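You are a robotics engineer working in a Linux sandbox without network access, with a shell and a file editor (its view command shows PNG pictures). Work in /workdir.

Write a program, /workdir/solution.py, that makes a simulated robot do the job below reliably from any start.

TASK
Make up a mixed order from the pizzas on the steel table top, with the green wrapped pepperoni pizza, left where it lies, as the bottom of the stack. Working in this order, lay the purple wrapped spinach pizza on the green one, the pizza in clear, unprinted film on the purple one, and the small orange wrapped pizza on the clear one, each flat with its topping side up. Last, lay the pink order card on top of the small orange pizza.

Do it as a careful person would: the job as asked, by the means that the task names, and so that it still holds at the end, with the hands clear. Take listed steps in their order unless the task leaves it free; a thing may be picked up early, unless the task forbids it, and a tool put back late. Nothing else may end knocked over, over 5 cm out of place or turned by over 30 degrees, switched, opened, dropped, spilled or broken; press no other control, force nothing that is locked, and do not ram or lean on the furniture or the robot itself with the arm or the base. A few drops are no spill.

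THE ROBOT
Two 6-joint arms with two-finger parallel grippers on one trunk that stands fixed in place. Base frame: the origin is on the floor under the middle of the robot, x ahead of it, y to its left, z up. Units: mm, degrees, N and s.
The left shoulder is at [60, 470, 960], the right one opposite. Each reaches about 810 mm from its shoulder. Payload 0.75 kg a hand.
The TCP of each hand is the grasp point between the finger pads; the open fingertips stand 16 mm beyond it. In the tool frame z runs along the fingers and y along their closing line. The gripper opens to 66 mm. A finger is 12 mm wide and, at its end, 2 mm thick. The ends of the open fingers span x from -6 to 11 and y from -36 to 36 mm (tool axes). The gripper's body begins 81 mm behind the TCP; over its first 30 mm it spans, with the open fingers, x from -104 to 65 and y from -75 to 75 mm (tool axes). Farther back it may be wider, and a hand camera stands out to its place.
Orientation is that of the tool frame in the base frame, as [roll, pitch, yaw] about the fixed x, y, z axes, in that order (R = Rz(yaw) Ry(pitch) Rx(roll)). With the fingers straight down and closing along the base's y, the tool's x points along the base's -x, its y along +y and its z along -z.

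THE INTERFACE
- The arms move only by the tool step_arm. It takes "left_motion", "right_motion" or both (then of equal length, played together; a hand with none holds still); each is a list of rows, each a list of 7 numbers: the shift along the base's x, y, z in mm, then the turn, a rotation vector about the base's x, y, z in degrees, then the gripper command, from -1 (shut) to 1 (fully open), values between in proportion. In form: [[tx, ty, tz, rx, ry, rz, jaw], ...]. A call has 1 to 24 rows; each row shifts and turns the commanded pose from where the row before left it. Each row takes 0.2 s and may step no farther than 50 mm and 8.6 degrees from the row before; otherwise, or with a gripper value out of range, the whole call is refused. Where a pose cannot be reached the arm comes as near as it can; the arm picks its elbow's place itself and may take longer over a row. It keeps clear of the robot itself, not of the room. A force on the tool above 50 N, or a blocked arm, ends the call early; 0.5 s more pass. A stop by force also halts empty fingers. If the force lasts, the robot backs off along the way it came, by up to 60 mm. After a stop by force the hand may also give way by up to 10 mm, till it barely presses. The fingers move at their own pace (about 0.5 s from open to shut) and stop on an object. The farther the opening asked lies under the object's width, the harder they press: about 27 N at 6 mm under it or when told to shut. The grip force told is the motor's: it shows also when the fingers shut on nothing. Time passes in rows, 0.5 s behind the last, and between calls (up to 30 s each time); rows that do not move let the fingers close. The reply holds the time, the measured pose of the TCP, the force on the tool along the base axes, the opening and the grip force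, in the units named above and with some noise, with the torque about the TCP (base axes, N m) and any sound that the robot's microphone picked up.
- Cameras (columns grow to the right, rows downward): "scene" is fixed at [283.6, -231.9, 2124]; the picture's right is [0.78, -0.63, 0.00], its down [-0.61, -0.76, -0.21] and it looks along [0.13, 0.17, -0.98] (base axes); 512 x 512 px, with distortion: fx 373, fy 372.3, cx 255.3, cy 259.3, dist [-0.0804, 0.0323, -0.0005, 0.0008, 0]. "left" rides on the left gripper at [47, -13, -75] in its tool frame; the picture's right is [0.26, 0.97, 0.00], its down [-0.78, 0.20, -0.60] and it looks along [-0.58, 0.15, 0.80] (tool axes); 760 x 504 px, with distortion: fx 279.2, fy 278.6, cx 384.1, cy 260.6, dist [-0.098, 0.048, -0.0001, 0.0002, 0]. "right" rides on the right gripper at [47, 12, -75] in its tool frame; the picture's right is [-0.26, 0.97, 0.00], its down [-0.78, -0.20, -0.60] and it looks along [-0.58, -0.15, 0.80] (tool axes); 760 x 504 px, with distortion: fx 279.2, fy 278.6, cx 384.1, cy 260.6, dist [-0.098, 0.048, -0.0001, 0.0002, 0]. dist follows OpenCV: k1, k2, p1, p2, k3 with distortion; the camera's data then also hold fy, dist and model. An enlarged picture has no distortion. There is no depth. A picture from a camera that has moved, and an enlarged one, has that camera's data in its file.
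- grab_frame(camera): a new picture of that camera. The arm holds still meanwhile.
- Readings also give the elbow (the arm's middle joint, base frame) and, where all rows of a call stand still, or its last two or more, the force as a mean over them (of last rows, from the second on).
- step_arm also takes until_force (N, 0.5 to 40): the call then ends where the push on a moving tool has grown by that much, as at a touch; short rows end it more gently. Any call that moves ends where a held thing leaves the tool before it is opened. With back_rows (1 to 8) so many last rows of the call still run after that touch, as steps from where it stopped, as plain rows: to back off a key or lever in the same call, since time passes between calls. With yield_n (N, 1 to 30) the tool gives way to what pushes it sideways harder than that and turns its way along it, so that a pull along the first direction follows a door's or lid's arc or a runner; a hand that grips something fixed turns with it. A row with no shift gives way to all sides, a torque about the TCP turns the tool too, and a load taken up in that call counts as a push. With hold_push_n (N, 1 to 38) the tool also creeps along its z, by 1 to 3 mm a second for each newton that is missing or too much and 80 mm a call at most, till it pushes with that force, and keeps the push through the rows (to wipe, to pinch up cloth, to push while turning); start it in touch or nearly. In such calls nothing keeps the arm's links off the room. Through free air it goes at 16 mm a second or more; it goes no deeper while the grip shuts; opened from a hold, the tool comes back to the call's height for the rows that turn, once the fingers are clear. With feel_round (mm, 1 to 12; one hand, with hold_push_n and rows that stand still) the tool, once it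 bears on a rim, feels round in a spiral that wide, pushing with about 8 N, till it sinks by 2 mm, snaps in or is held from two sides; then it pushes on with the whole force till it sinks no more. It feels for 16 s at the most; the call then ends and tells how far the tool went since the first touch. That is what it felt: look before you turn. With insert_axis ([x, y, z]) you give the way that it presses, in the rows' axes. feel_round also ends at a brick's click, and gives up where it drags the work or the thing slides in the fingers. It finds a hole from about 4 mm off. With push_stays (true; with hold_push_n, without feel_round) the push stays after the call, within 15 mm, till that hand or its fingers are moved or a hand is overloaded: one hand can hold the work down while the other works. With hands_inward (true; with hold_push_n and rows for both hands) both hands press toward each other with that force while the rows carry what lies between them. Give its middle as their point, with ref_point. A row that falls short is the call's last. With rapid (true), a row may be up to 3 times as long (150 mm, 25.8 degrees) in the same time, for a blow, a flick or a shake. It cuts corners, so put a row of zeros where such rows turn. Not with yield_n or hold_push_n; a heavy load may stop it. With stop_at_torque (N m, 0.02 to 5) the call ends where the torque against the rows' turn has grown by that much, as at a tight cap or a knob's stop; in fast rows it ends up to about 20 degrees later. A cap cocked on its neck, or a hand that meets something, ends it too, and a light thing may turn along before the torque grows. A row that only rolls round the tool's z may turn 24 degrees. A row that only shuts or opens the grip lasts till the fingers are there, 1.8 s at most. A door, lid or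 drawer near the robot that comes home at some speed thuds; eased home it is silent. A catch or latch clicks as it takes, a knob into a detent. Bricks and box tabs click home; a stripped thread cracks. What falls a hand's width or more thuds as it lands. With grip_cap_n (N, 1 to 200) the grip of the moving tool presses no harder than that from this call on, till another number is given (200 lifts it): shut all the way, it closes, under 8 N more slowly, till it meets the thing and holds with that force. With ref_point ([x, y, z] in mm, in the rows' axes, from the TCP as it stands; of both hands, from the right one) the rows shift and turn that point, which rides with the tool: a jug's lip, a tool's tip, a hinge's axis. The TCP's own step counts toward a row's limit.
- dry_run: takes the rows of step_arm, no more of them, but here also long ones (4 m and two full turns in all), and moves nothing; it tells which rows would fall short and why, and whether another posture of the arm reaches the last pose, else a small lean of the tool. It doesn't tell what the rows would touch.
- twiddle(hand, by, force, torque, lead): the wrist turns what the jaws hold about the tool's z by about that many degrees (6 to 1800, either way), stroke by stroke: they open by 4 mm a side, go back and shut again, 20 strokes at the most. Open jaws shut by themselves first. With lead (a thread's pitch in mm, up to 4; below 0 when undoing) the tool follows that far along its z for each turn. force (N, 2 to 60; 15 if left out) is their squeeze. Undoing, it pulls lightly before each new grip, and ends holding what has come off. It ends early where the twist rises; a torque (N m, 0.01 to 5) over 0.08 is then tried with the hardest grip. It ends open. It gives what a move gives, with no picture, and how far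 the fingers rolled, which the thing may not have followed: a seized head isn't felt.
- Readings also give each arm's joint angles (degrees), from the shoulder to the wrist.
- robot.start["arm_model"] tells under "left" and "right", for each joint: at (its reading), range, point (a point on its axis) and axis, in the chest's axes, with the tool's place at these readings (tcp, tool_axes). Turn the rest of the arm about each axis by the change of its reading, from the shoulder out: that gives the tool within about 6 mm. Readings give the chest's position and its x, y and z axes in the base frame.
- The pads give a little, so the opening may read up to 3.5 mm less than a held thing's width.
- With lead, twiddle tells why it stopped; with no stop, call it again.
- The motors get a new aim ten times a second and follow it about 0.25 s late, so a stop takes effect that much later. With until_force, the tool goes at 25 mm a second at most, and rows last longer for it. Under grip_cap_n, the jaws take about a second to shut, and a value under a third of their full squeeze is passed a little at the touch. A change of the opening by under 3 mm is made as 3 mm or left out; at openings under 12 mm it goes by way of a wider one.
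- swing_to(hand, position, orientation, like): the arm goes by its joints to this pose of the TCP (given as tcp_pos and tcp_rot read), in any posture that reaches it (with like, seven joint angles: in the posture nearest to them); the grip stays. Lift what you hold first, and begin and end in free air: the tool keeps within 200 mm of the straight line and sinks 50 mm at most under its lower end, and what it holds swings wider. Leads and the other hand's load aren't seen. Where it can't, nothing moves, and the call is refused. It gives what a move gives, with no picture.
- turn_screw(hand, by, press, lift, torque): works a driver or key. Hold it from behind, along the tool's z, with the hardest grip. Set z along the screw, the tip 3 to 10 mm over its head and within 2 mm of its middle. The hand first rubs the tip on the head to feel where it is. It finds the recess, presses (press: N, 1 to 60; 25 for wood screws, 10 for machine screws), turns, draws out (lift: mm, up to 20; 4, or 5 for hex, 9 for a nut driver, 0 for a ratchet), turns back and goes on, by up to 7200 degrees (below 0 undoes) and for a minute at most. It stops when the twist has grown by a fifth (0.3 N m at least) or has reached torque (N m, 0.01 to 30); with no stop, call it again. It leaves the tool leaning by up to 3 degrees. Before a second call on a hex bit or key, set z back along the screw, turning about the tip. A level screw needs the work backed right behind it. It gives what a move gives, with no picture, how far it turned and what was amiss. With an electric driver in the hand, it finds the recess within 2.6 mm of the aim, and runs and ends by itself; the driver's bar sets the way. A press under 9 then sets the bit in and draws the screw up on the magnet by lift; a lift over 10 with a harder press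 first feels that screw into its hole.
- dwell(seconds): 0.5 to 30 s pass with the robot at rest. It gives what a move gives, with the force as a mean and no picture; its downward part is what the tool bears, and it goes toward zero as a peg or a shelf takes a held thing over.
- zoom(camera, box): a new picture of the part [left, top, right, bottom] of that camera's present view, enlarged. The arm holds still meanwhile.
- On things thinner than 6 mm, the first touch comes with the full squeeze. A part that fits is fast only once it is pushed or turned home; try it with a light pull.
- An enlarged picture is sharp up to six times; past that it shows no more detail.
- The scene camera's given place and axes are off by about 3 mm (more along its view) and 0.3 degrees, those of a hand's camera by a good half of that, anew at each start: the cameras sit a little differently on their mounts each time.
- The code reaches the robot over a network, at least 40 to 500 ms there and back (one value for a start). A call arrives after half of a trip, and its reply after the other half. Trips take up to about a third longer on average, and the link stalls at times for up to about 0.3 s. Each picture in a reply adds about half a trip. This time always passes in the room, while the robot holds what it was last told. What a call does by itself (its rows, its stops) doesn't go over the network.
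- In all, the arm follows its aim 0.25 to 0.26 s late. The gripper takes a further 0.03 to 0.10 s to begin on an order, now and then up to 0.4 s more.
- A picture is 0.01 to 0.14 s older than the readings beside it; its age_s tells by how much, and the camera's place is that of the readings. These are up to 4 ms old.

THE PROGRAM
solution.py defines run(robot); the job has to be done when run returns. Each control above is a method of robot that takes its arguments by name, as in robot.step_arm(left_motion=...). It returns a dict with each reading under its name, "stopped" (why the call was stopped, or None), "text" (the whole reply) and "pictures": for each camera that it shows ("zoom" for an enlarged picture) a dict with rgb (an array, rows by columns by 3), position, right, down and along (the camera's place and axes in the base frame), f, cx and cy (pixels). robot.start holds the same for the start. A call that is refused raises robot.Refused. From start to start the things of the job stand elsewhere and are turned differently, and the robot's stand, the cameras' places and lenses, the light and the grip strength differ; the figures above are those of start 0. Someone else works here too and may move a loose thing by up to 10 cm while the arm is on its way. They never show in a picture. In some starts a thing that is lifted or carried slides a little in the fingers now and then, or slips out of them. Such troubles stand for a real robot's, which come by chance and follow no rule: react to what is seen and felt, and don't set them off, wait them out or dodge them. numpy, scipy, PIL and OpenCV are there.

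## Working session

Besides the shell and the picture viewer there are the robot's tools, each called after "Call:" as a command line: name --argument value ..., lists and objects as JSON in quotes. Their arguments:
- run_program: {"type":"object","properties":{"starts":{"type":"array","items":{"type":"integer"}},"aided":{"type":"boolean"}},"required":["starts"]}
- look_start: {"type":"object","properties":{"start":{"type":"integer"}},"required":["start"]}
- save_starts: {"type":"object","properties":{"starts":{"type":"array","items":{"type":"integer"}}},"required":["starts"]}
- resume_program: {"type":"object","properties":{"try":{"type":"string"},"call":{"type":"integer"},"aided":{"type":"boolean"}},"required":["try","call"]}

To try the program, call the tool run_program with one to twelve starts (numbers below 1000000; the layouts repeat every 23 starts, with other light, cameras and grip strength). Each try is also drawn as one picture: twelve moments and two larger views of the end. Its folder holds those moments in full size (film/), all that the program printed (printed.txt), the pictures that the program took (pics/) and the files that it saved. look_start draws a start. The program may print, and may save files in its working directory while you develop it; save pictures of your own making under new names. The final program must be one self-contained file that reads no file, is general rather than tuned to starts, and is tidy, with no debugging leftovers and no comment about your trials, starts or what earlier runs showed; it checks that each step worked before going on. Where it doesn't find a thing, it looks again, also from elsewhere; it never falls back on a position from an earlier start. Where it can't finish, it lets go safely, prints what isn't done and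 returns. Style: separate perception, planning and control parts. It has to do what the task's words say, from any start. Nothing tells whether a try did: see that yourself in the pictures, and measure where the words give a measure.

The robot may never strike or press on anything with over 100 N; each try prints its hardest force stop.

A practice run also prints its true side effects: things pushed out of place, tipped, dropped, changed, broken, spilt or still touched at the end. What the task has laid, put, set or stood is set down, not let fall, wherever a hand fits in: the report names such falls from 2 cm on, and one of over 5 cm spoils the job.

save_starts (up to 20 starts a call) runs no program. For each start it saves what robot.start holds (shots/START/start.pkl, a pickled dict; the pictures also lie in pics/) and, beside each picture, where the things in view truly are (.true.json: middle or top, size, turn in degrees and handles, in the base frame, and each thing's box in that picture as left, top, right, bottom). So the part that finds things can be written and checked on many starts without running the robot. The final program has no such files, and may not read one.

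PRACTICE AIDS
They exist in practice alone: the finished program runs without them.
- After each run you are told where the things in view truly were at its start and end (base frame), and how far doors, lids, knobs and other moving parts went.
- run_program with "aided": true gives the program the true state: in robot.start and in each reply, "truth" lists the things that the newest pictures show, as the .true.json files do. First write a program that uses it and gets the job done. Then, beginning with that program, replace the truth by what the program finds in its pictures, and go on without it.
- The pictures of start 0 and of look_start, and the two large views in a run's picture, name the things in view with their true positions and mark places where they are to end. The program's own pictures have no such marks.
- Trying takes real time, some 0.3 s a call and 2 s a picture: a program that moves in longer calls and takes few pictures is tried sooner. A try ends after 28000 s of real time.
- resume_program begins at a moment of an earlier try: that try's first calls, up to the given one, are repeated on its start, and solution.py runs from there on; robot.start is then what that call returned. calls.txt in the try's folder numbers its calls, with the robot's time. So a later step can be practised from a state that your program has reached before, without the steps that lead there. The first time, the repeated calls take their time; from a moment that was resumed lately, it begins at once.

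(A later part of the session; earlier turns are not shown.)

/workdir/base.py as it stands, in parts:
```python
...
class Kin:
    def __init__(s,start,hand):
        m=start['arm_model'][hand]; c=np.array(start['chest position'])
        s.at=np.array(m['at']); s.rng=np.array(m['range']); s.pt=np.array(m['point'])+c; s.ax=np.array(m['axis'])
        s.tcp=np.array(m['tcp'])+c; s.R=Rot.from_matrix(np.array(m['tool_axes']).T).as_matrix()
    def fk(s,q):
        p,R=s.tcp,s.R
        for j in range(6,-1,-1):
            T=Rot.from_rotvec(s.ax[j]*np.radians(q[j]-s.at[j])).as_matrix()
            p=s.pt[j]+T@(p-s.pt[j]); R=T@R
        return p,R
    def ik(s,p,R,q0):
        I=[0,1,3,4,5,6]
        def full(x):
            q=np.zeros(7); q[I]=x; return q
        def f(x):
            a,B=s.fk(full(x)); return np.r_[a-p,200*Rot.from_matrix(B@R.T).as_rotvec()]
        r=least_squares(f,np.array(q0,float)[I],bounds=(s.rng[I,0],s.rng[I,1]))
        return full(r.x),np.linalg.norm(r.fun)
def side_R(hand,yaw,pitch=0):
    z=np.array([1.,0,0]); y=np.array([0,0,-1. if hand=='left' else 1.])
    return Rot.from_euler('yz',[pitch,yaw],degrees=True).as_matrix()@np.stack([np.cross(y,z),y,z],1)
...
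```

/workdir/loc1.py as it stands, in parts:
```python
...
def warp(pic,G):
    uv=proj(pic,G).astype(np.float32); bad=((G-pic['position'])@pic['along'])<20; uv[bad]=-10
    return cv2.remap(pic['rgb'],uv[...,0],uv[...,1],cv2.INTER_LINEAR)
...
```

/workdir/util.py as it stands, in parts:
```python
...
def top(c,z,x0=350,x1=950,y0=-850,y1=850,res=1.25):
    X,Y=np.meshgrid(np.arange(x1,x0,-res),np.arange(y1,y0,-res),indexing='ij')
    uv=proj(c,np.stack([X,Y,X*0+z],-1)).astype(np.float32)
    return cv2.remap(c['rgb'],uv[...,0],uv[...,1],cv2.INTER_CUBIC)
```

View /workdir/pics/v.png

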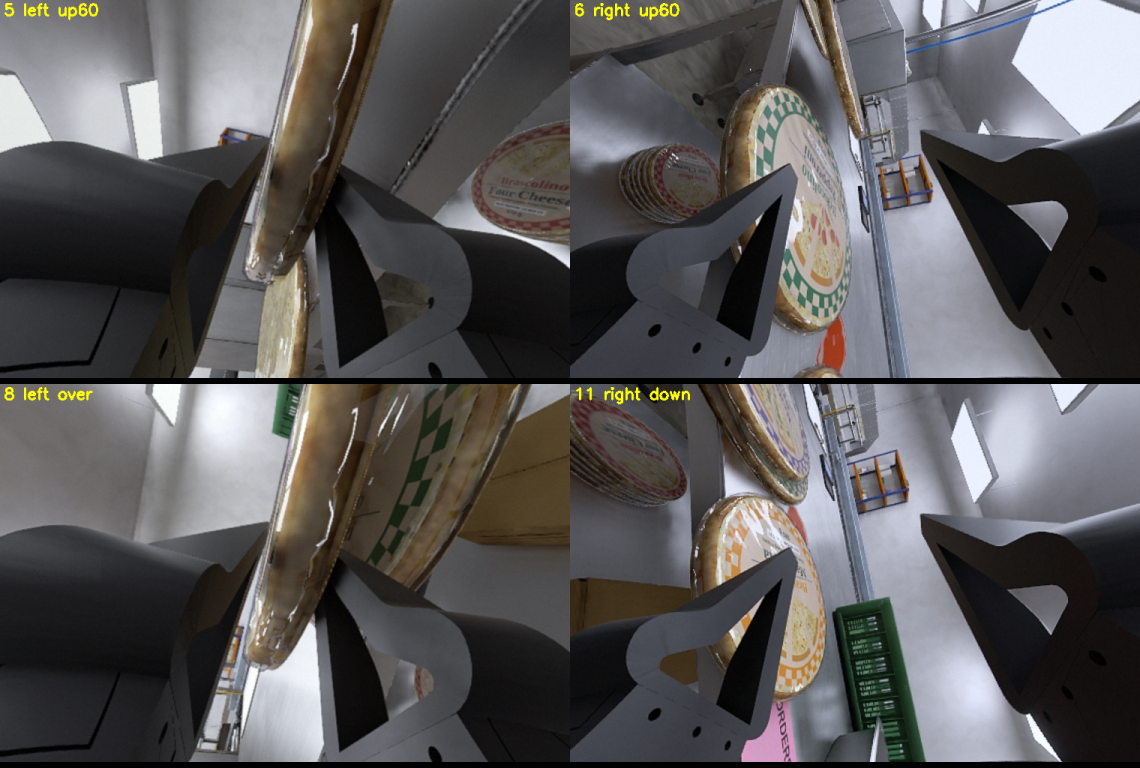

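Call:
run_program --starts '[0,5,16]' --aided true

```text
start 0: the program ran to its end; ended at 172 s after 129 calls; force stops 0; side effects: none; picture: runs/006_start0/film.png
truly, at the start (base frame, mm): wrapped pizza middle [595.0, 201.0, 907.0], turned 177.0 degrees; wrapped pizza middle [580.0, -104.0, 907.0], turned 177.0 degrees; clear-wrapped pizza middle [559.0, 503.0, 905.0], turned 177.0 degrees; small wrapped pizza middle [560.0, -404.0, 909.0], turned 177.0 degrees; order card middle [500.0, -556.0, 898.0], turned -93.0 degrees
truly, at the end (base frame, mm): wrapped pizza middle [595.0, 201.0, 907.0], turned 177.0 degrees; wrapped pizza middle [580.0, -104.0, 907.0], turned 177.0 degrees; clear-wrapped pizza middle [559.0, 503.0, 905.0], turned 177.0 degrees; small wrapped pizza middle [560.0, -404.0, 909.0], turned 177.0 degrees; order card middle [500.0, -556.0, 898.0], turned -93.0 degrees
ik [-18.3 -42.6   0.  160.7 -35.2 -33.1 120.5] 1.4417802269332113e-13
3.2 left swing [ 361.9  505.6 1075.2] err [ 1.9  2.6 -4.8] [-0.2  1.2  0.6] F [13.0, 6.0, 1.9] T [-0.05, 0.3, 0.25] w 66.0 g 0.0 q [-18.2, -41.8, 0.0, 160.5, -34.7, -32.2, 120.1] 
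ik [ 33.4 -38.1   0.  158.7  52.2 -44.   47.1] 2.7309558326534114e-13
6.7 right swing [ 361.4 -402.1 1073.8] err [ 1.4  1.9 -6.2] [-0.5  1.6 -0. ] F [9.8, 8.0, 0.9] T [0.03, 0.3, 0.17] w 66.0 g 0.1 q [33.7, -37.3, 0.0, 158.4, 53.8, -43.4, 45.7]

start 5: the program ran to its end; ended at 176 s after 128 calls; force stops 0; side effects: none; picture: runs/006_start5/film.png
truly, at the start (base frame, mm): wrapped pizza middle [617.0, 259.0, 919.0], turned -176.0 degrees; wrapped pizza middle [638.0, -40.0, 919.0], turned -176.0 degrees; clear-wrapped pizza middle [596.0, 582.0, 917.0], turned 2.0 degrees; small wrapped pizza middle [653.0, -344.0, 920.0], turned -176.0 degrees; order card middle [610.0, -503.0, 910.0], turned -86.0 degrees
truly, at the end (base frame, mm): wrapped pizza middle [617.0, 259.0, 919.0], turned -176.0 degrees; wrapped pizza middle [638.0, -40.0, 919.0], turned -176.0 degrees; clear-wrapped pizza middle [596.0, 582.0, 917.0], turned 2.0 degrees; small wrapped pizza middle [653.0, -344.0, 920.0], turned -176.0 degrees; order card middle [610.0, -503.0, 910.0], turned -86.0 degrees
ik [-48.2 -29.6   0.  154.2 -63.2 -56.8 137.2] 6.7229740336364545e-12
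3.9 left swing [ 361.6  585.3 1074.3] err [ 1.6  3.3 -5.7] [-0.5  1.1  0.6] F [8.9, 8.4, -1.6] T [-0.03, 0.3, 0.36] w 66.0 g 0.0 q [-48.1, -28.7, 0.0, 154.1, -63.0, -55.9, 137.0] 
ik [ 51.5 -27.    0.  152.6  65.1 -59.5  42.4] 1.2516366386007043e-13
7.9 right swing [ 361.5 -341.5 1073.2] err [ 1.5  2.5 -6.8] [-0.5  1.   0.5] F [8.4, 9.9, -3.0] T [-0.02, 0.21, 0.34] w 66.0 g 0.1 q [51.3, -26.0, 0.0, 152.6, 64.9, -58.9, 42.8]

start 16: the program ran to its end; ended at 206 s after 130 calls; force stops 0; side effects: none; picture: runs/006_start16/film.png
truly, at the start (base frame, mm): wrapped pizza middle [657.0, 239.0, 919.0], turned 179.0 degrees; wrapped pizza middle [649.0, -36.0, 919.0], turned 179.0 degrees; clear-wrapped pizza middle [665.0, 575.0, 916.0], turned 93.0 degrees; small wrapped pizza middle [633.0, -334.0, 920.0], turned 179.0 degrees; order card middle [590.0, -495.0, 911.0], turned -91.0 degrees
truly, at the end (base frame, mm): wrapped pizza middle [657.0, 239.0, 919.0], turned 179.0 degrees; wrapped pizza middle [649.0, -36.0, 919.0], turned 179.0 degrees; clear-wrapped pizza middle [665.0, 575.0, 916.0], turned 93.0 degrees; small wrapped pizza middle [633.0, -334.0, 920.0], turned 179.0 degrees; order card middle [590.0, -495.0, 911.0], turned -91.0 degrees
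ik [-46.4 -31.    0.  155.  -62.  -55.2 137. ] 9.96541280771846e-12
3.8 left swing [ 361.7  576.7 1074.7] err [ 1.7  1.7 -5.3] [-0.4  1.   0.1] F [10.6, 6.5, -1.3] T [0.03, 0.24, 0.28] w 66.1 g 0.0 q [-46.2, -30.1, 0.0, 154.9, -62.2, -54.7, 137.0] 
ik [ 53.6 -25.1   0.  151.3  66.5 -61.3  42.2] 5.178496287789315e-13
7.9 right swing [ 361.6 -331.2 1073.4] err [ 1.6  2.8 -6.6] [-0.6  1.   0.1] F [9.5, 8.8, -2.4] T [-0.02, 0.24, 0.45] w 66.1 g 0.1 q [53.6, -23.9, 0.0, 151.1, 66.7, -61.0, 42.3]
```

```bash
cd /workdir; cat > fr.py <<'E'
from base import *
import glob
np.set_printoptions(precision=2)
I=[0,1,3,4,5,6]
for d in sorted(glob.glob('runs/006_*')):
  M=pickle.load(open(d+'/moves.pkl','rb')); st=pickle.load(open(d+'/start.pkl','rb'))
  for h in('left','right'):
    k=Kin(st,h); rows=[]; prev=None; fe=[]
    for m in M:
        if m['h']!=h: continue
        q=np.array(m['s'][h+'_joint angles']); p=np.array(m['s'][h+'_tcp_pos']); R=Rot.from_euler('xyz',m['s'][h+'_tcp_rot'],degrees=True).as_matrix()
        fe.append(k.fk(q)[0]-p)
        qm,_=k.ik(p,R,q); qc,e=k.ik(m['p'],m['R'],q)
        if prev is not None and e<.01:
            w=Rot.from_matrix(m['R']@prev[1].T).as_rotvec()
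            qb,_=k.ik(m['p']-.2*(m['p']-prev[0]),Rot.from_rotvec(-.2*w).as_matrix()@m['R'],qc)
            rows.append((qm-qc,(qc-qb)*5,qc-prev[2],q,m['step'],np.hypot(p[0]-60,abs(p[1]-k.pt[0,1])),q-qm))
        prev=(m['p'],m['R'],qc)
    print(d,h,'fk err',np.mean(fe,0),np.std(fe,0), np.abs([r[6] for r in rows]).max(0))
    E=np.array([r[0] for r in rows]);V=np.array([r[1] for r in rows]);D=np.array([r[2] for r in rows]); rad=np.array([r[5] for r in rows])
    s=''
    for j in I:
        ok=(abs(D[:,j])>2.5)&(V[:,j]*np.sign(D[:,j])>2.5)
        A=np.c_[np.sign(V[ok,j]),np.ones(ok.sum()),(rad[ok]-500)/200]; c=np.linalg.lstsq(A,E[ok,j],rcond=None)[0]
        s+=f' j{j} {c} sd {np.std(A@c-E[ok,j]):.2f}'
    print(s)
    if d.endswith('t0') and h=='left':
        for r in rows[20:45]: print('   ',r[0][I],r[2][I],r[4])
E
python3 fr.py
```

```text
runs/006_start0 left fk err [ 0.13 -0.12 -0.01] [0.23 0.26 0.32] [0.15 0.15 0.   0.13 0.29 0.14 0.25]
 j0 [-1.39  1.74  1.79] sd 5.42 j1 [ 0.08  7.14 -4.31] sd 4.32 j3 [-1.45  2.07 -2.11] sd 3.95 j4 [ -9.8   -7.17 -10.19] sd 16.25 j5 [  0.55 -25.14   3.51] sd 4.14 j6 [-7.89  6.44  8.45] sd 13.65
    [  0.01   7.07  -0.85  -9.42 -20.95   4.36] [ 31.93  32.33 -21.12  65.72 -52.74 -37.56] 30
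    [  2.61  10.89  -2.58   0.46 -26.49   1.99] [-11.39  -5.31  18.6  -28.92   6.37  21.35] 30
    [  0.82   2.4    9.48 -29.07 -15.51  23.38] [  5.95 -12.47 -10.76  41.69  20.54 -64.4 ] 30
    [  1.2    6.15   0.17 -10.33 -22.97   5.6 ] [ -9.87  17.72 -15.25 -26.35 -10.    43.16] 5
    [  0.96   8.24  -0.35 -11.27 -23.27   6.97] [ 1.34 -6.91  4.81  2.47  0.19 -2.89] 10
    [  0.83   8.03   0.09 -12.47 -22.93   7.84] [ 0.77 -1.91  0.02  1.84  0.39 -2.41] 20
    [  0.71   8.04  -1.01  -8.57 -23.25   4.93] [ 5.14 -0.03 10.26 -1.06 -8.5   8.16] 30
    [  1.33   6.78   0.05  -7.88 -24.37   4.87] [-7.69  3.18 -4.75 -6.26  5.57  2.  ] 5
    [  1.41   7.09  -1.11  -6.59 -24.48   4.28] [-1.04 -0.24  2.98 -2.38 -1.06  3.12] 10
    [  0.46   8.51   0.37 -10.96 -22.16   6.25] [ 10.62  -1.45  -4.69  12.57  -3.45 -10.84] 20
    [  1.52   9.17  -0.72  -7.9  -24.22   5.43] [-5.77 -4.11  8.28 -7.02  1.77  6.61] 30
    [  1.43   9.03  -0.37  -8.45 -24.6    6.  ] [-0.5  -1.03 -0.13  0.12  0.94 -0.9 ] 5
    [  0.63   6.84   0.06  -9.38 -22.79   5.46] [ 6.11  5.7  -5.23  5.14 -4.15 -2.14] 10
    [  1.69   9.55  -1.03  -5.22 -25.88   4.06] [-11.36  -3.73   8.99 -12.92   3.74  10.08] 20
    [  1.5    8.62   0.07  -5.69 -25.67   4.42] [-0.11  0.97 -1.76  0.25  0.57 -0.65] 30
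    [  0.98   8.15   0.69 -10.59 -24.06   6.83] [  0.51   0.44 -10.84   6.15   6.   -10.3 ] 5
    [  0.97   9.44  -0.73  -7.34 -24.79   5.06] [ 3.11 -3.48 12.18 -1.83 -6.93  6.95] 10
    [  3.7   -7.04  16.68 -49.47  18.78  45.95] [   5.41   15.97  -59.42  114.06   20.4  -129.57] 30
    [  2.81   0.66   7.46  40.36 -21.09 -38.78] [ -13.07   -4.24   30.75 -224.02   17.86  213.47] 30
    [  1.27   5.83  -1.33 -10.64 -21.58   5.61] [ 26.07  16.41 -10.7  110.14 -27.56 -91.41] 30
    [  2.85   8.66  -1.97   3.67 -25.71  -3.15] [-12.02  -2.89  13.2  -39.01   3.78  31.48] 30
    [ -0.87   2.1    9.27 -48.05 -19.66  43.61] [  5.07  -9.62  -7.08  57.76  24.78 -78.64] 30
    [  2.36   5.56  -0.03  -3.61 -25.26   1.38] [ -8.21  10.24  -4.36 -43.02 -16.83  64.84] 5
    [  1.72   5.04   0.75 -12.12 -24.5    8.8 ] [  3.64   0.51 -10.87  14.85   6.32 -15.79] 10
    [  1.73   6.26  -0.15 -12.77 -24.18   9.42] [ 0.79 -1.21  0.84  1.59 -0.26 -1.5 ] 20
runs/006_start0 right fk err [ 0.17 -0.1   0.02] [0.15 0.24 0.21] [0.09 0.1  0.   0.09 0.2  0.13 0.25]
 j0 [-0.31  0.08  0.27] sd 0.22 j1 [-0.91  0.7   0.5 ] sd 0.16 j3 [-0.46  0.59  0.28] sd 0.14 j4 [-0.31  0.03 -0.02] sd 0.44 j5 [-0.39  0.23 -0.18] sd 0.23 j6 [-0.2   0.32  0.44] sd 0.28
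runs/006_start16 left fk err [ 0.03 -0.16 -0.11] [0.2  0.22 0.31] [0.49 0.14 0.   0.08 1.66 0.34 1.55]
 j0 [-1.12  6.59 10.62] sd 11.92 j1 [  0.44   1.99 -13.45] sd 4.18 j3 [ -2.22   9.47 -17.22] sd 6.26 j4 [-2.39 15.23 62.99] sd 20.31 j5 [ -1.83 -29.35  23.37] sd 6.31 j6 [ -2.99 -12.27 -48.46] sd 21.84
runs/006_start16 right fk err [ 0.02 -0.06  0.06] [0.22 0.28 0.33] [0.08 0.1  0.   0.1  0.2  0.12 0.2 ]
 j0 [-0.24  0.02  0.32] sd 0.20 j1 [-1.04  0.77  0.71] sd 0.18 j3 [-0.53  0.27 -0.33] sd 0.17 j4 [-0.45  0.38  0.62] sd 0.44 j5 [-0.37  0.46 -0.17] sd 0.16 j6 [-0.29 -0.37 -0.75] sd 0.33
runs/006_start5 left fk err [ 0.05 -0.15  0.11] [0.22 0.24 0.3 ] [0.17 0.12 0.   0.17 0.21 0.15 0.17]
 j0 [-1.39  9.27 -2.43] sd 6.20 j1 [ 0.08 11.13  0.09] sd 3.50 j3 [-0.3   0.54 -8.58] sd 5.84 j4 [ -7.43  12.   -12.02] sd 19.62 j5 [ -2.09 -32.89  -1.42] sd 4.54 j6 [-6.74 -6.69  4.39] sd 16.85
runs/006_start5 right fk err [-0.    0.01  0.07] [0.2  0.26 0.44] [0.08 0.1  0.   0.09 0.17 0.18 0.16]
 j0 [-0.23  0.09  0.18] sd 0.16 j1 [-1.19  1.02  0.82] sd 0.20 j3 [-0.54  0.28 -0.47] sd 0.19 j4 [-0.34  0.51  0.53] sd 0.42 j5 [-0.35  0.14  0.27] sd 0.16 j6 [-0.22 -0.26 -0.65] sd 0.32
```

```bash
cd /workdir; cat > fr2.py <<'E'
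from base import *
import glob
for d in sorted(glob.glob('runs/006_*')):
  M=pickle.load(open(d+'/moves.pkl','rb')); st=pickle.load(open(d+'/start.pkl','rb'))
  last=np.eye(3);pq=None;t=0
  for i,m in enumerate(M):
    h=m['h']; R=Rot.from_euler('xyz',m['s'][h+'_tcp_rot'],degrees=True).as_matrix(); e=m['R'].T@R
    ex={k:v for k,v in m['s'].items() if k not in st and 'allow' not in k}
    if ex or np.degrees(Rot.from_matrix(e@last.T).magnitude())>5: print(i,h,m['s']['time_s']-t,m['s'][h+'_tcp_pos']-m['p'],Rot.from_matrix(e).as_rotvec(degrees=True),pq,m['s'][h+'_joint angles'],ex)
    last=e;pq=m['s'][h+'_joint angles'];t=m['s']['time_s']
E
python3 fr2.py; sed -i "s/and h=='left':/and h=='right':/; s/rows\[20:45\]/rows[4:19]/" fr.py; python3 fr.py | grep '^   '
```

```text
0 left 8.6 [-12.2  23.8 -17.2] [23.8 -0.5  1.7] None [-9.1, -45.1, 0.0, 151.9, -87.6, -8.8, 173.3] {'left hand out of reach, approached as far as the arm can': 'row 4 (row 4: joint 6 at its end (1 is at the shoulder); short by 6.0 mm and 6.0 degrees)'}
2 left 1.6999999999999993 [-21.   51.8  -1.8] [19.8  8.8 -0.7] [-48.6, -9.3, 0.0, 161.0, -62.1, -86.1, 115.6] [8.9, 6.9, 0.0, 167.1, 14.4, -104.0, 87.5] {'left hand out of reach, approached as far as the arm can': 'row 5 (row 5: joint 5 at its end (1 is at the shoulder); short by 12.0 mm and 4.0 degrees)'}
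3 left 0.8000000000000007 [-9.3  6.2 29.9] [19.8 -5.6  1.9] [8.9, 6.9, 0.0, 167.1, 14.4, -104.0, 87.5] [7.5, 7.2, 0.0, 167.1, 12.6, -104.3, 87.6] {'left hand out of reach, approached as far as the arm can': 'row 1 (row 1: joint 5 at its end (1 is at the shoulder); short by 16.0 mm and 4.0 degrees)'}
58 right 2.0 [-2.3 -0.9 -6. ] [ 0.2 -0.1 -0.3] [-11.6, -32.2, 0.0, 165.5, -7.1, -63.3, 94.5] [24.6, -34.3, 0.0, 129.2, 156.1, -39.4, -58.5] {}
0 left 11.8 [-67.4  18.7 -17.5] [20.5  0.3 -0.3] None [-27.0, -28.6, 0.0, 138.7, -93.4, -25.6, 174.4] {'left hand out of reach, approached as far as the arm can': 'row 4 (row 4: joint 6 at its end (1 is at the shoulder); short by 12.0 mm and 4.0 degrees)'}
39 left 1.5 [-90.2 -25.9  25.3] [ -5.1 -14.   -4.4] [47.0, 1.1, 0.0, 110.1, 53.9, -2.4, 36.7] [47.0, 1.1, 0.0, 110.0, 55.3, -1.8, 35.2] {'left hand out of reach, approached as far as the arm can': "row 1 (row 1: the arm can't take that pose from this posture; short by 13.0 mm and 6.0 degrees)"}
57 left 4.8999999999999915 [-76.3 -62.1  30.4] [ -4.5 -12.2  -4. ] [62.7, 24.8, 0.0, 84.9, 76.0, -43.2, 26.7] [-2.4, -73.1, 0.0, 158.6, 134.1, -13.5, -40.7] {'left hand out of reach, approached as far as the arm can': "row 19 (row 19: the arm can't take that pose from this posture; short by 6.0 mm and 0.0 degrees)"}
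58 right 2.299999999999997 [-2.8  0.3 -5.9] [ 0.3 -0.1 -0.4] [-2.4, -73.1, 0.0, 158.6, 134.1, -13.5, -40.7] [31.7, -15.1, 0.0, 112.4, 148.2, -40.7, -47.3] {}
0 left 10.4 [-30.9  21.  -22.8] [20.6  0.6 -0.6] None [-35.2, -33.4, 0.0, 142.7, -96.3, -33.6, 175.0] {'left hand out of reach, approached as far as the arm can': 'row 4 (row 4: joint 6 at its end (1 is at the shoulder); short by 9.0 mm and 5.0 degrees)'}
3 left 1.0 [-20.3 -18.4  13.3] [ 21.  -12.3   2.4] [-0.9, 11.1, 0.0, 161.1, 13.1, -103.3, 87.9] [-5.8, 12.2, 0.0, 161.0, 6.3, -104.3, 89.0] {'left hand out of reach, approached as far as the arm can': 'row 1 (row 1: joint 5 at its end (1 is at the shoulder); short by 11.0 mm and 3.0 degrees)'}
58 right 2.0 [-2.5 -0.5 -5.8] [ 0.4  0.  -0.4] [-28.3, -25.4, 0.0, 167.0, -16.0, -73.1, 100.5] [27.7, -12.7, 0.0, 110.0, 152.2, -38.7, -52.9] {}
    [ 0.31 -0.46  0.88  0.51  0.72  0.04] [ -0.53  26.17  -8.02 -19.06 -38.9    0.38] 5
    [-0.06 -0.04 -0.01  0.29  0.35  0.24] [ 23.2    2.57   2.25  22.66 -14.05  -9.69] 10
    [-0.07  0.78  0.67  0.35  0.05  0.11] [ 0.31 -0.87 -2.01  1.48  1.49 -2.77] 20
    [ 0.52  1.36 -0.11  0.54 -0.09 -0.06] [-19.94  -6.19   3.8  -19.68  11.53   9.44] 30
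    [-0.16 -0.41  0.81  0.12  0.7   0.08] [ 13.54   3.56  -9.85  18.01  -2.71 -14.58] 5
    [0.36 1.27 0.07 0.46 0.04 0.18] [-1.37 -1.7   0.79 -0.78  1.4  -0.11] 10
    [ 0.04 -0.48  0.06  0.16  0.78  0.07] [ -5.31   7.73   0.5  -10.02  -2.55  10.88] 20
    [-0.77  1.39 -0.27 -0.68  0.9   0.58] [ 7.33 -5.14  4.83  7.71 -3.52 -4.44] 30
    [-0.45  0.99 -0.11 -0.01  1.   -0.02] [ 0.09 -1.11  1.57 -0.13 -0.35  0.38] 5
    [-0.2   0.86  0.85  0.03  0.31  0.05] [  1.58  -7.46  -2.24   6.75   4.74 -10.27] 10
    [ 0.18 -0.56  1.09  0.3   0.17 -0.05] [ -5.31  13.44 -10.49  -6.89   1.65   6.05] 20
    [ 0.22 -0.5   0.94  0.46  0.29 -0.21] [-0.66  0.73 -0.51 -0.81  0.25  0.63] 30
    [-0.42  1.24  0.   -0.29  0.69  0.4 ] [ 6.47 -5.77  7.22  5.52 -4.79 -2.27] 5
    [0.32 1.04 0.03 0.26 0.44 0.03] [-11.41  -2.86  11.99 -16.07  -0.32  14.41] 10
    [-0.25 -0.19  1.04 -0.41  0.11  0.4 ] [  20.44    8.41  -49.85  116.98   22.38 -124.75] 30
```

```bash
cd /workdir; cat >> base.py <<'E'
def chain(k,q):
    R=np.eye(3); t=np.zeros(3); P=[];A=[]
    for j in range(7):
        P.append(R@k.pt[j]+t); A.append(R@k.ax[j])
        T=Rot.from_rotvec(k.ax[j]*np.radians(q[j]-k.at[j])).as_matrix()
        t=t+R@(k.pt[j]-T@k.pt[j]); R=R@T
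    return np.array(P),np.array(A),R@k.tcp+t,R@k.R
E
cat > fr3.py <<'E'
from base import *
import glob
np.set_printoptions(precision=2)
I=[0,1,3,4,5,6]
for d in sorted(glob.glob('runs/006_*')):
    M=pickle.load(open(d+'/moves.pkl','rb')); st=pickle.load(open(d+'/start.pkl','rb'))
    h='right'; k=Kin(st,h); rows=[]; prev=None
    for m in M:
        if m['h']!=h: continue
        s=m['s']; q=np.array(s[h+'_joint angles']); p=np.array(s[h+'_tcp_pos']); R=Rot.from_euler('xyz',s[h+'_tcp_rot'],degrees=True).as_matrix()
        qm,_=k.ik(p,R,q); qc,e=k.ik(m['p'],m['R'],q)
        P,A,tp,_=chain(k,qm); F=np.array(s[h+'_wrist_force']); T=np.array(s[h+'_torque'])
        tau=np.einsum('ij,ij->i',A,np.cross((tp-P)/1000,F)+T)
        lever=lambda X: np.einsum('ij,ij->i',A,np.cross((X-P)/1000,[0,0,-1]))
        g=np.c_[lever(P[3])*(np.arange(7)<3),lever(P[5])*(np.arange(7)<4),np.einsum('ij,j->i',A,np.cross((tp-P[5])/1000,[0,0,-1]))]
        if prev is not None:
            w=Rot.from_matrix(m['R']@prev[1].T).as_rotvec()
            qb,_=k.ik(m['p']-.2*(m['p']-prev[0]),Rot.from_rotvec(-.2*w).as_matrix()@m['R'],qc)
            if abs(q[5])>20: rows.append((qm-qc,tau,g,(qc-qb)*5,qc-prev[2]))
        prev=(m['p'],m['R'],qc)
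    E,TAU,G,V,D=[np.array(x) for x in zip(*rows)]
    print(d, np.linalg.norm(tp-P[5]))
    for j in I:
        gg=G[:,j]@[1.,1.,.4]
        A=np.c_[TAU[:,j],gg]; c=np.linalg.lstsq(A,E[:,j],rcond=1e-3)[0]
        ok=(abs(D[:,j])>2.5)&(V[:,j]*np.sign(D[:,j])>2.5); sg=np.sign(V[ok,j])
        B=np.c_[sg,gg[ok]]; c2=np.linalg.lstsq(B,E[ok,j],rcond=1e-3)[0]
        C=np.c_[sg,sg*abs(gg[ok]),gg[ok]]; c3=np.linalg.lstsq(C,E[ok,j],rcond=1e-3)[0]
        A4=np.c_[TAU[:,j],G[:,j]]; c4=np.linalg.lstsq(A4,E[:,j],rcond=1e-3)[0]
        print(f' j{j} tau,g {c} sd {np.std(A@c-E[:,j]):.2f} | sgn,g {c2} {np.std(B@c2-E[ok,j]):.2f} | {c3} {np.std(C@c3-E[ok,j]):.2f} | {c4} {np.std(A4@c4-E[:,j]):.2f}')
E
python3 fr3.py
```

```text
runs/006_start0 199.71667505823783
 j0 tau,g [0.06 0.  ] sd 0.32 | sgn,g [-0.3  0. ] 0.24 | [-0.3  0.   0. ] 0.24 | [0.06 0.   0.   0.  ] 0.32
 j1 tau,g [0.32 0.85] sd 0.29 | sgn,g [-0.92  1.49] 0.16 | [-0.68 -0.68  1.53] 0.14 | [ 0.33  4.1  -1.44  3.05] 0.26
 j3 tau,g [0.21 1.58] sd 0.27 | sgn,g [-0.47  1.76] 0.15 | [-0.45 -0.04  1.76] 0.15 | [ 0.22 -0.   -0.57  3.54] 0.25
 j4 tau,g [-0.13  3.56] sd 0.49 | sgn,g [-0.35  3.63] 0.42 | [-0.44  2.84  3.72] 0.42 | [-0.13  0.    0.    1.42] 0.49
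 j5 tau,g [-0.07  5.91] sd 0.36 | sgn,g [-0.34  5.14] 0.24 | [-0.43  1.29  5.18] 0.24 | [-0.07  0.    0.    2.36] 0.36
 j6 tau,g [-1.65 -0.  ] sd 0.33 | sgn,g [-0.22  0.  ] 0.31 | [-0.22 -0.    0.  ] 0.31 | [  -3.64    0.      0.   2526.13] 0.32
runs/006_start16 199.71001578979488
 j0 tau,g [0.1 0. ] sd 0.26 | sgn,g [-0.24  0.  ] 0.24 | [-0.24  0.    0.  ] 0.24 | [0.1 0.  0.  0. ] 0.26
 j1 tau,g [0.33 1.14] sd 0.32 | sgn,g [-1.05  1.69] 0.18 | [-0.73 -0.64  1.75] 0.16 | [ 0.33  4.96 -1.19  2.81] 0.30
 j3 tau,g [0.2  0.56] sd 0.28 | sgn,g [-0.52  0.75] 0.23 | [-0.95  1.43  0.77] 0.22 | [ 0.21  0.   -0.36  1.59] 0.27
 j4 tau,g [-0.27 13.96] sd 0.58 | sgn,g [-0.47 12.43] 0.51 | [-1.24 24.34 15.08] 0.42 | [-0.27  0.    0.    5.58] 0.58
 j5 tau,g [-0.12  9.15] sd 0.39 | sgn,g [-0.36  7.45] 0.17 | [-0.7   5.82  7.6 ] 0.16 | [-0.12  0.    0.    3.66] 0.39
 j6 tau,g [-3.96 -0.  ] sd 0.48 | sgn,g [-0.26  0.  ] 0.44 | [-0.26 -0.    0.  ] 0.44 | [   -2.3      0.       0.   -5452.52] 0.47
runs/006_start5 199.7188802186223
 j0 tau,g [0.06 0.  ] sd 0.23 | sgn,g [-0.21  0.  ] 0.17 | [-0.21  0.    0.  ] 0.17 | [0.06 0.   0.   0.  ] 0.23
 j1 tau,g [0.33 1.46] sd 0.28 | sgn,g [-1.23  2.21] 0.19 | [-0.6  -1.11  2.18] 0.15 | [ 0.33  4.65 -0.47  2.44] 0.27
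 j3 tau,g [0.23 0.34] sd 0.38 | sgn,g [-0.55  0.65] 0.27 | [-0.95  1.29  0.66] 0.26 | [ 0.24 -0.   -1.93  3.4 ] 0.37
 j4 tau,g [-0.23 16.59] sd 0.50 | sgn,g [-0.42 16.56] 0.42 | [-1.3  28.1  19.84] 0.29 | [-0.23  0.    0.    6.64] 0.50
 j5 tau,g [-0.07  5.45] sd 0.34 | sgn,g [-0.39  2.23] 0.19 | [-0.41  0.46  2.23] 0.19 | [-0.07  0.    0.    2.18] 0.34
 j6 tau,g [-0.9  0. ] sd 0.43 | sgn,g [-0.25  0.  ] 0.37 | [-0.25 -0.    0.  ] 0.37 | [   -1.42     0.       0.   -5042.72] 0.45
```

```bash
cd /workdir; cat > fr4.py <<'E'
from base import *
import glob
np.set_printoptions(precision=2)
I=[0,1,3,4,5,6]
for d in sorted(glob.glob('runs/006_*')):
    M=pickle.load(open(d+'/moves.pkl','rb')); st=pickle.load(open(d+'/start.pkl','rb'))
    h='right'; k=Kin(st,h); rows=[]; prev=None
    for m in M:
        if m['h']!=h: continue
        s=m['s']; q=np.array(s[h+'_joint angles']); p=np.array(s[h+'_tcp_pos']); R=Rot.from_euler('xyz',s[h+'_tcp_rot'],degrees=True).as_matrix()
        qc,e=k.ik(m['p'],m['R'],q)
        P,A,tp,_=chain(k,q)
        J=np.r_[np.cross(A,tp-P).T*np.pi/180,A.T][:,I]
        lever=lambda X: np.einsum('ij,ij->i',A,np.cross((X-P)/1000,[0,0,-1]))
        g=np.c_[lever(P[3])*(np.arange(7)<3),lever(P[5])*(np.arange(7)<4),np.einsum('ij,j->i',A,np.cross((tp-P[5])/1000,[0,0,-1]))][I]@[1,1,.4]
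        if prev is not None:
            w=Rot.from_matrix(m['R']@prev[1].T).as_rotvec()
            path=[qc]
            for f in (.1,.2,.4,.6,.8,1): path.append(k.ik(m['p']-f*(m['p']-prev[0]),Rot.from_rotvec(-f*w).as_matrix()@m['R'],path[-1])[0])
            rows.append((np.r_[p-m['p'],Rot.from_matrix(R@m['R'].T).as_rotvec(degrees=True)],J,g,np.diff(np.array(path[::-1])[:,I],axis=0),m['R'],abs(q[5])>20,m['step']))
        prev=(m['p'],m['R'],qc)
    def f(x,full=False):
        st=np.zeros(6); o=[]
        for e,J,g,dq,R,ok,_ in rows:
            b=abs(x[:6])+np.r_[0,x[16],0,0,0,0]*abs(g)
            for d_ in dq: st=np.clip(st+d_,-b,b)
            r=e-J@(-st+np.r_[0,x[6],x[7],x[8],x[9],0]*g)-np.r_[x[10:13],R@x[13:16]]
            if ok: o.append(r*[1,1,1,4,4,4])
        return np.array(o[1:]) if full else np.ravel(o[1:])
    r=least_squares(f,np.r_[.3,.7,.5,.3,.3,.2,np.zeros(11)],loss='soft_l1',f_scale=1.5); x=r.x
    print(d,x[:6],x[16],x[6:10],x[10:13],side_R(h,0)@x[13:16],'sd',f(x,1).std(0),'max',abs(f(x,1)).max(0))
E
python3 fr4.py
```

```text
runs/006_start0 [0.2  0.46 0.42 0.19 0.2  0.13] 1.0933752321612145 [1.81 1.46 5.47 5.65] [-0.22 -0.13  0.15] [ 0.12 -0.06  0.06] sd [0.75 0.65 0.6  0.37 0.58 0.58] max [2.44 1.5  1.28 0.76 2.52 1.75]
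runs/006_start16 [0.13 0.51 0.42 0.21 0.29 0.16] 0.9073906136605921 [ 1.73  0.66 -1.36  3.37] [-0.43  0.15 -2.04] [-0.13  0.49 -0.06] sd [0.69 1.14 0.75 0.39 0.73 0.62] max [1.81 2.69 2.35 1.31 2.47 1.47]
runs/006_start5 [0.11 0.62 0.44 0.13 0.23 0.09] 0.9236457682956408 [1.81 1.94 3.84 2.46] [ 0.8   1.27 -0.06] [ 0.03  0.1  -0.1 ] sd [0.9  1.06 0.8  0.42 0.64 0.57] max [1.8  2.37 2.37 1.67 1.83 1.79]
```

```bash
mkdir -p /workdir/src; cd /workdir; cat > src/a_head.py <<'E'
"""Stack three pizzas on the green one and lay the order card on top.

Each pizza is clamped at the part of its rim that overhangs the table, laid on the stack with
the lower finger just clear of it, and pushed to the middle.  The card is taken by its faces at
the table's edge.  Units are mm and degrees, in the base frame.

Parts: geometry and arm model, perception, calibration, planning, control, the job.
"""
from dataclasses import dataclass, replace

import cv2
import numpy as np
from scipy import ndimage, signal
from scipy.optimize import least_squares
from scipy.spatial.transform import Rotation

HANDS = ("left", "right")
SIDE = {"left": 1.0, "right": -1.0}
UP = np.array([0.0, 0.0, 1.0])
TIP = 16.0                  # the fingertips stand this far beyond the TCP
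FULL_OPENING = 66.0


class Trouble(Exception):
    """A step did not work; the message says what was seen or felt."""


E
cat > src/b_geom.py <<'E'
# ------------------------------------------------------------------ geometry and arm model

def turn(rotvec):
    """Rotation matrix of a rotation vector."""
    return cv2.Rodrigues(np.radians(np.asarray(rotvec, float)))[0]


def turn_between(rot_from, rot_to):
    """Rotation vector, about the base axes, from one orientation to another."""
    return Rotation.from_matrix(rot_to @ rot_from.T).as_rotvec(degrees=True)


def heading(yaw):
    """Level unit vector."""
    return np.array([np.cos(np.radians(yaw)), np.sin(np.radians(yaw)), 0.0])


def yaw_of(vector):
    return float(np.degrees(np.arctan2(vector[1], vector[0])))


def level_distance(a, b):
    return float(np.hypot(a[0] - b[0], a[1] - b[1]))


def at_height(point, z):
    return np.array([point[0], point[1], z], float)


@dataclass
class Picture:
    """An image with the camera that took it; the columns of `axes` are right, down, along."""
    rgb: np.ndarray
    position: np.ndarray
    axes: np.ndarray
    matrix: np.ndarray
    dist: np.ndarray

    @classmethod
    def of(cls, data):
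        axes = np.stack([data["right"], data["down"], data["along"]], axis=1)
        matrix = np.array([[data["f"], 0, data["cx"]], [0, data.get("fy", data["f"]), data["cy"]],
                           [0, 0, 1.0]])
        return cls(np.asarray(data["rgb"]), np.array(data["position"], float),
                   Rotation.from_matrix(axes).as_matrix(), matrix,
                   np.array(data.get("dist", np.zeros(5)), float))

    def moved(self, change):
        """The same picture with its camera shifted by change[:3] and turned by change[3:]."""
        return replace(self, position=self.position + change[:3], axes=turn(change[3:]) @ self.axes)

    def project(self, points):
        local = (points - self.position) @ self.axes
        depth = np.maximum(local[..., 2], 1.0)
        x, y = local[..., 0] / depth, local[..., 1] / depth
        k1, k2, p1, p2, k3 = self.dist
        r2 = np.minimum(x * x + y * y, 9.0)
        gain = 1 + r2 * (k1 + r2 * (k2 + r2 * k3))
        u = x * gain + 2 * p1 * x * y + p2 * (r2 + 2 * x * x)
        v = y * gain + 2 * p2 * x * y + p1 * (r2 + 2 * y * y)
        return np.stack([u, v], axis=-1) * self.matrix.diagonal()[:2] + self.matrix[:2, 2]

    def rays(self, pixels):
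        """Viewing directions of pixels, in the camera's axes."""
        flat = cv2.undistortPointsIter(np.asarray(pixels, float).reshape(-1, 1, 2), self.matrix,
                                       self.dist, None, None, (cv2.TERM_CRITERIA_COUNT, 30, 0))
        return np.c_[flat[:, 0], np.ones(len(flat))]

    def cast(self, rays, z):
        """Where rays, given in the camera's axes, meet the level plane at height z."""
        along = rays @ self.axes.T
        return self.position + along * ((z - self.position[2]) / along[..., 2])[..., None]

    def slide(self, point, z):
        """The point at height z that is seen in the same place as `point`."""
        return self.cast((point - self.position) @ self.axes, z)

    def sample(self, points):
        """Colours at a 2-D array of points, and which of the points are in view."""
        pixels = self.project(points).astype(np.float32)
        colours = cv2.remap(self.rgb.astype(np.float32), pixels[..., 0], pixels[..., 1],
                            cv2.INTER_LINEAR, borderMode=cv2.BORDER_REPLICATE)
        return colours, np.all((pixels >= 0) & (pixels <= np.array(self.rgb.shape[1::-1]) - 1), axis=-1)


class TopView:
    """A picture redrawn on a level plane as seen from above; rows run along x, columns along y."""

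    def __init__(self, picture, centre, reach, scale):
        half = np.round(np.broadcast_to(reach, 2) / scale).astype(int)
        self.scale = scale
        self.corner = np.asarray(centre, float) - np.r_[half * scale, 0]
        self.points = self.point(np.moveaxis(np.indices(2 * half + 1), 0, -1))
        self.rgb, self.valid = picture.sample(self.points)

    def point(self, cells):
        cells = np.asarray(cells, float)
        return self.corner + np.concatenate([cells * self.scale, cells[..., :1] * 0], axis=-1)

    def distance_from(self, point):
        return np.hypot(self.points[..., 0] - point[0], self.points[..., 1] - point[1])


class Chain:
    """Kinematics of one arm over its six moving joints."""
    MOVING = [0, 1, 3, 4, 5, 6]

    def __init__(self, start, hand):
        model, chest = start["arm_model"][hand], np.array(start["chest position"])
        self.rest = np.array(model["at"])[self.MOVING]
        self.limits = np.array(model["range"])[self.MOVING]
        self.pivots = np.array(model["point"])[self.MOVING] + chest
        axes = np.array(model["axis"])[self.MOVING]
        self.axes = axes / np.linalg.norm(axes, axis=1, keepdims=True)
        self.tcp = np.array(model["tcp"]) + chest
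        self.tool = Rotation.from_matrix(np.array(model["tool_axes"]).T).as_matrix()
        self.shoulder = self.pivots[1]

    def frames(self, joints):
        """Pivots and axes of the joints, and the tool's position and orientation."""
        rot, shift, pivots, axes = np.eye(3), np.zeros(3), [], []
        for pivot, axis, angle in zip(self.pivots, self.axes, joints - self.rest):
            pivots.append(rot @ pivot + shift)
            axes.append(rot @ axis)
            rot = rot @ turn(axis * angle)
            shift = pivots[-1] - rot @ pivot
        return np.array(pivots), np.array(axes), rot @ self.tcp + shift, rot @ self.tool

    def forward(self, joints):
        return self.frames(joints)[2:]

    def inverse(self, position, rot, near):
        """Joint angles for a pose, in the posture of `near`; None if there are none."""
        joints = np.array(near, float)
        for _ in range(40):
            pivots, axes, tcp, tool = self.frames(joints)
            miss = np.r_[position - tcp, turn_between(tool, rot)]
            if np.abs(miss).max() < 0.01:
                return joints
            jacobian = np.r_[np.radians(np.cross(axes, tcp - pivots)).T, axes.T]
            step = np.linalg.lstsq(jacobian, miss, rcond=1e-4)[0]
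            joints += step * min(1.0, 20 / max(np.abs(step).max(), 1e-9))
        return None

    def leverage(self, joints, beyond=0.0):
        """Gravity's lever (m) on each joint: for the arm itself, and for a load beyond the TCP."""
        pivots, axes, tcp, tool = self.frames(joints)
        lever = np.cross(-UP, axes) / 1000
        own = 0.4 * lever @ (tcp - pivots[4])
        own[1] += lever[1] @ (pivots[2] + pivots[4] - 2 * pivots[1])
        own[2] += lever[2] @ (pivots[4] - pivots[2])
        return own, np.sum(lever * (tcp + tool[:, 2] * beyond - pivots), axis=1)


E
cat > match_dev.py <<'E'
def detail(view, fine):
    """Band-passed brightness and colour differences, with the local contrast evened out."""
    red, green, blue = np.moveaxis(view.rgb, -1, 0)
    planes = np.dstack([(red + green + blue) / 6, red - green, (red + green) / 2 - blue])
    planes = cv2.GaussianBlur(planes, (0, 0), fine) - cv2.GaussianBlur(planes, (0, 0), 4 * fine)
    energy = cv2.GaussianBlur(np.sum(planes ** 2, axis=2), (0, 0), 4 * fine)
    return (planes * (view.valid / np.sqrt(energy + 4))[..., None]).astype(np.float32)


def peak(score):
    """The highest value of a map, and its place to a fraction of a cell (None on the border)."""
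    row, col = np.unravel_index(np.argmax(score), score.shape)
    if not (0 < row < score.shape[0] - 1 and 0 < col < score.shape[1] - 1):
        return float(score[row, col]), None
    lines = np.array([score[row - 1:row + 2, col], score[row, col - 1:col + 2]], float)
    bend = np.minimum(lines[:, 0] - 2 * lines[:, 1] + lines[:, 2], -1e-9)
    return float(score[row, col]), np.array([row, col]) + (lines[:, 0] - lines[:, 2]) / (2 * bend)


def match_patches(overhead, close, top, radius, scale, search):
    """Points of a pizza's top as the overhead picture has them, and their pixels in the close one."""
    half, search = 12, int(search / scale)
    reach = radius + (half + search + 1) * scale
    known, seen = TopView(overhead, top, reach, scale), TopView(close, top, reach, scale)
    known_detail, seen_detail = detail(known, 1.2), detail(seen, 1.2)
    usable = (known.distance_from(top) < 0.86 * radius) & known.valid & seen.valid
    stride, pairs = int(radius / 8 / scale), []
    for row, col in np.argwhere(usable[::stride, ::stride]) * stride:
        wide = half + search
        likeness, place = peak(cv2.matchTemplate(
            seen_detail[row - wide:row + wide + 1, col - wide:col + wide + 1],
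            known_detail[row - half:row + half + 1, col - half:col + half + 1], cv2.TM_CCOEFF_NORMED))
        if place is not None and likeness > 0.4:
            pairs.append([(row, col), place + (row - search, col - search)])
    pairs = np.reshape(pairs, (-1, 2, 2))
    return known.point(pairs[:, 0]), close.project(seen.point(pairs[:, 1]))


def match_top(overhead, close, top, radius):
    """Match a pizza's top between two pictures, though the close one's camera is only roughly known.

    Returns the points as the overhead picture has them and their pixels in the close picture,
    or None.
    """
    known = TopView(overhead, top, radius, 3.0)
    pattern = detail(known, 1.2) * (known.distance_from(top) < radius)[..., None]
    guesses = []
    for tilt_x in (-5, -2.5, 0, 2.5, 5):
        for tilt_y in (-5, -2.5, 0, 2.5, 5):
            for rise in (-30, -20, -10, 0, 10, 20, 30):
                guess = close.moved(np.array([0, 0, rise, tilt_x, tilt_y, 0]))
                seen = TopView(guess, top, radius + 60, 3.0)
                likeness, place = peak(cv2.matchTemplate(detail(seen, 1.2), pattern, cv2.TM_CCORR))
                if place is not None:
                    guesses.append((likeness, guess.moved(np.r_[known.corner - seen.point(place), 0, 0, 0])))
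    for _, camera in sorted(guesses, key=lambda guess: -guess[0])[:4]:
        for scale, search in ((2.0, 12), (1.5, 8), (1.0, 4), (0.8, 3)):
            points, pixels = match_patches(overhead, camera, top, radius, scale, search)
            if len(points) < 20:
                break
            fit = least_squares(lambda change: (camera.moved(change).project(points) - pixels).ravel(),
                                np.zeros(6), loss="cauchy", f_scale=scale ** 2 / 2)
            camera = camera.moved(fit.x)
        else:
            good = np.linalg.norm(camera.project(points) - pixels, axis=1) < 1.0
            if good.sum() >= 40:
                return points[good], pixels[good]
    return None
E
cat > m1.py <<'E'
exec(open('src/a_head.py').read()+open('src/b_geom.py').read()+open('match_dev.py').read())
import pickle,glob,time
for d in ['runs/004_start0']+sorted(glob.glob('runs/006_*')):
    L=pickle.load(open(d+'/log.pkl','rb')); st=pickle.load(open(d+'/start.pkl','rb'))
    T=dict(zip('pu gr cl og cd'.split(),st['truth'])); Z={l['tag']:Picture.of(l['pic']) for l in L if l['cam']=='zoom'}
    res=[];s='';t0=time.time()
    for i,l in enumerate(L):
        if l['cam']=='zoom': continue
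        t=T[l['tag']]; top=np.array(t['centre'])+[0,0,t['size'][2]/2]
        m=match_top(Z[l['tag']],Picture.of(l['pic']),top,t['size'][0]/2)
        s+=f" {l['tag']}:{0 if m is None else len(m[0])}"
        if m is not None: res.append((i,*m))
    print(d,s,time.time()-t0); pickle.dump(res,open(d+'/match.pkl','wb'))
E
python3 m1.py
```

```text
runs/004_start0  cl:99 cl:113 cl:0 cl:114 cl:102 cl:96 pu:101 pu:89 pu:0 pu:93 pu:89 pu:103 gr:85 gr:87 gr:0 gr:93 gr:87 gr:83 og:116 og:79 og:0 og:76 og:77 og:111 gr:99 gr:83 gr:0 gr:80 gr:77 gr:98 32.79045271873474
runs/006_start0  cl:105 cl:105 cl:85 cl:84 cl:113 pu:123 pu:94 pu:69 pu:70 pu:97 gr:137 gr:91 gr:73 gr:61 gr:88 og:149 og:137 og:114 og:89 og:137 gr:143 gr:135 gr:103 gr:98 gr:129 27.814066886901855
runs/006_start16  cl:87 cl:79 cl:63 cl:0 cl:46 pu:119 pu:66 pu:43 pu:0 pu:0 gr:108 gr:106 gr:111 gr:96 gr:101 og:153 og:143 og:118 og:108 og:144 gr:128 gr:127 gr:97 gr:96 gr:116 28.79961133003235
runs/006_start5  cl:124 cl:124 cl:66 cl:59 cl:111 pu:114 pu:76 pu:68 pu:49 pu:76 gr:111 gr:64 gr:46 gr:0 gr:57 og:130 og:121 og:94 og:83 og:112 gr:129 gr:117 gr:85 gr:83 gr:113 29.81855273246765
```

```bash
cd /workdir; cat > m2.py <<'E'
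exec(open('src/a_head.py').read()+open('src/b_geom.py').read())
import pickle,glob,time,sys
np.set_printoptions(precision=1,suppress=True,linewidth=200)
for ds in [['runs/004_start0','runs/006_start0'],['runs/006_start5'],['runs/006_start16']]:
    V=[]
    for d in ds:
        L=pickle.load(open(d+'/log.pkl','rb')); st=pickle.load(open(d+'/start.pkl','rb'))
        T=dict(zip('pu gr cl og cd'.split(),st['truth'])); Z={l['tag']:Picture.of(l['pic']) for l in L if l['cam']=='zoom'}
        C={h:Chain(st,h) for h in HANDS}
        for i,P,uv in pickle.load(open(d+'/match.pkl','rb')):
            l=L[i]; h=l['cam']; s=l['state']; pic=Picture.of(l['pic']); z=Z[l['tag']]
            p=np.array(s[h+'_tcp_pos']); R=Rotation.from_euler('xyz',s[h+'_tcp_rot'],degrees=True).as_matrix()
            q=C[h].inverse(p,R,np.array(s[h+'_joint angles'])[Chain.MOVING])
            V.append(dict(h=h,q=q,g=C[h].leverage(q)[0],mp=R.T@(pic.position-p),mR=R.T@pic.axes,pic=pic,rays=(P-z.position)@z.axes,uv=uv,tag=l['tag'],p=p,R=R))
    def world(x,v):
        return z.moved(x[:6]).cast(v['rays'],T[v['tag']]['centre'][2]+T[v['tag']]['size'][2]/2+x[6]+x[7+'pu gr cl og'.split().index(v['tag'])])
    def cam(x,v):
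        a=x[11:29] if v['h']=='left' else x[29:47]
        p,R=C[v['h']].forward(v['q']+a[:6]+a[6:12]*v['g'])
        return replace(v['pic'],position=p+R@(v['mp']+a[12:15]),axes=R@turn(a[15:18])@v['mR']),p,R
    sig=np.r_[4,4,6,.3,.3,.3,1,3,3,3,3,np.tile(np.r_[[3]*6,1,3,3,20,20,1,2,2,2,.2,.2,.2],2)]
    f=lambda x: np.concatenate([(cam(x,v)[0].project(world(x,v))-v['uv']).ravel()*np.sqrt(10/len(v['uv'])) for v in V]+[x/sig])
    r=least_squares(f,sig*0,x_scale=sig); x=r.x
    print(ds,'scene',x[:6],'z',x[6:11]); print(' L',x[11:17],x[17:23],x[23:29]); print(' R',x[29:35],x[35:41],x[41:])
    o=[]
    for v in V:
        c,p,R=cam(x,v); W=world(x,v)
        r=least_squares(lambda y:(c.moved(y).project(W)-v['uv']).ravel(),np.zeros(6)); y=r.x
        o.append(np.r_[y[:3]+(turn(y[3:])-np.eye(3))@(p-c.position),y[3:],np.std(r.fun),np.std(c.project(W)-v['uv'])])
        if len(sys.argv)>1: print('  ',v['h'],v['tag'],o[-1],p-v['p'])
    o=np.array(o); print(' rms',np.sqrt((o**2).mean(0)).round(2).tolist(),'max',abs(o).max(0))
E
python3 m2.py
```

```text
['runs/004_start0', 'runs/006_start0'] scene [-3.4 -5.  -0.1  0.2  0.4 -0.6] z [-0.8 -1.9 -0.3 -3.4 -1.2]
 L [ 0.  -0.1  0.5  2.2 -0.9  3.1] [ 0.  -0.2  0.  -2.   2.7  0. ] [-5.7 -0.8  5.9 -0.1 -0.3 -0. ]
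 R [-2.  -1.4  0.8  4.3  1.8 -2.6] [-0.   0.8  0.  -2.9 -2.8 -0. ] [-1.2 -1.2 -4.8  0.4 -0.3 -0. ]
 rms [0.65, 0.74, 0.61, 0.26, 0.17, 0.16, 0.33, 0.73] max [2.3 1.8 1.8 1.  0.4 0.4 0.4 1.3]
['runs/006_start5'] scene [ 2.1  0.7  0.7  0.2 -0.   0.3] z [-0.3 -0.1 -1.1 -2.7  1.4]
 L [ 0.4  0.1 -0.6 -2.   1.2 -0.2] [-0.   0.3  0.1  0.7  2.4  0. ] [-1.7 -1.   2.8 -0.2 -0.2  0. ]
 R [-0.1 -0.6 -0.4  0.7 -0.5  2.9] [-0.   0.9  1.6  1.1  0.3 -0. ] [ 1.2 -0.6 -1.2  0.  -0.2  0. ]
 rms [0.35, 0.44, 0.47, 0.2, 0.14, 0.11, 0.32, 0.4] max [0.9 0.9 1.2 0.6 0.3 0.2 0.4 0.6]
['runs/006_start16'] scene [ 1.9  0.2  1.7  0.3 -0.3 -0. ] z [-0.1 -0.1 -0.8 -0.   0. ]
 L [-0.1  0.  -0.2  0.5 -0.3 -1.1] [-0.  -0.1  0.1  1.1  0.5 -0. ] [ 1.  -1.4 -2.5 -0.2 -0.   0. ]
 R [ 0.1 -0.  -0.5 -0.8 -0.2  0.1] [-0.  -0.1  0.5  1.  -0.3  0. ] [ 0.2 -0.6 -0.7  0.1 -0.1  0. ]
 rms [0.49, 0.49, 0.76, 0.16, 0.14, 0.08, 0.3, 0.34] max [1.  1.5 1.7 0.3 0.4 0.2 0.3 0.5]
```

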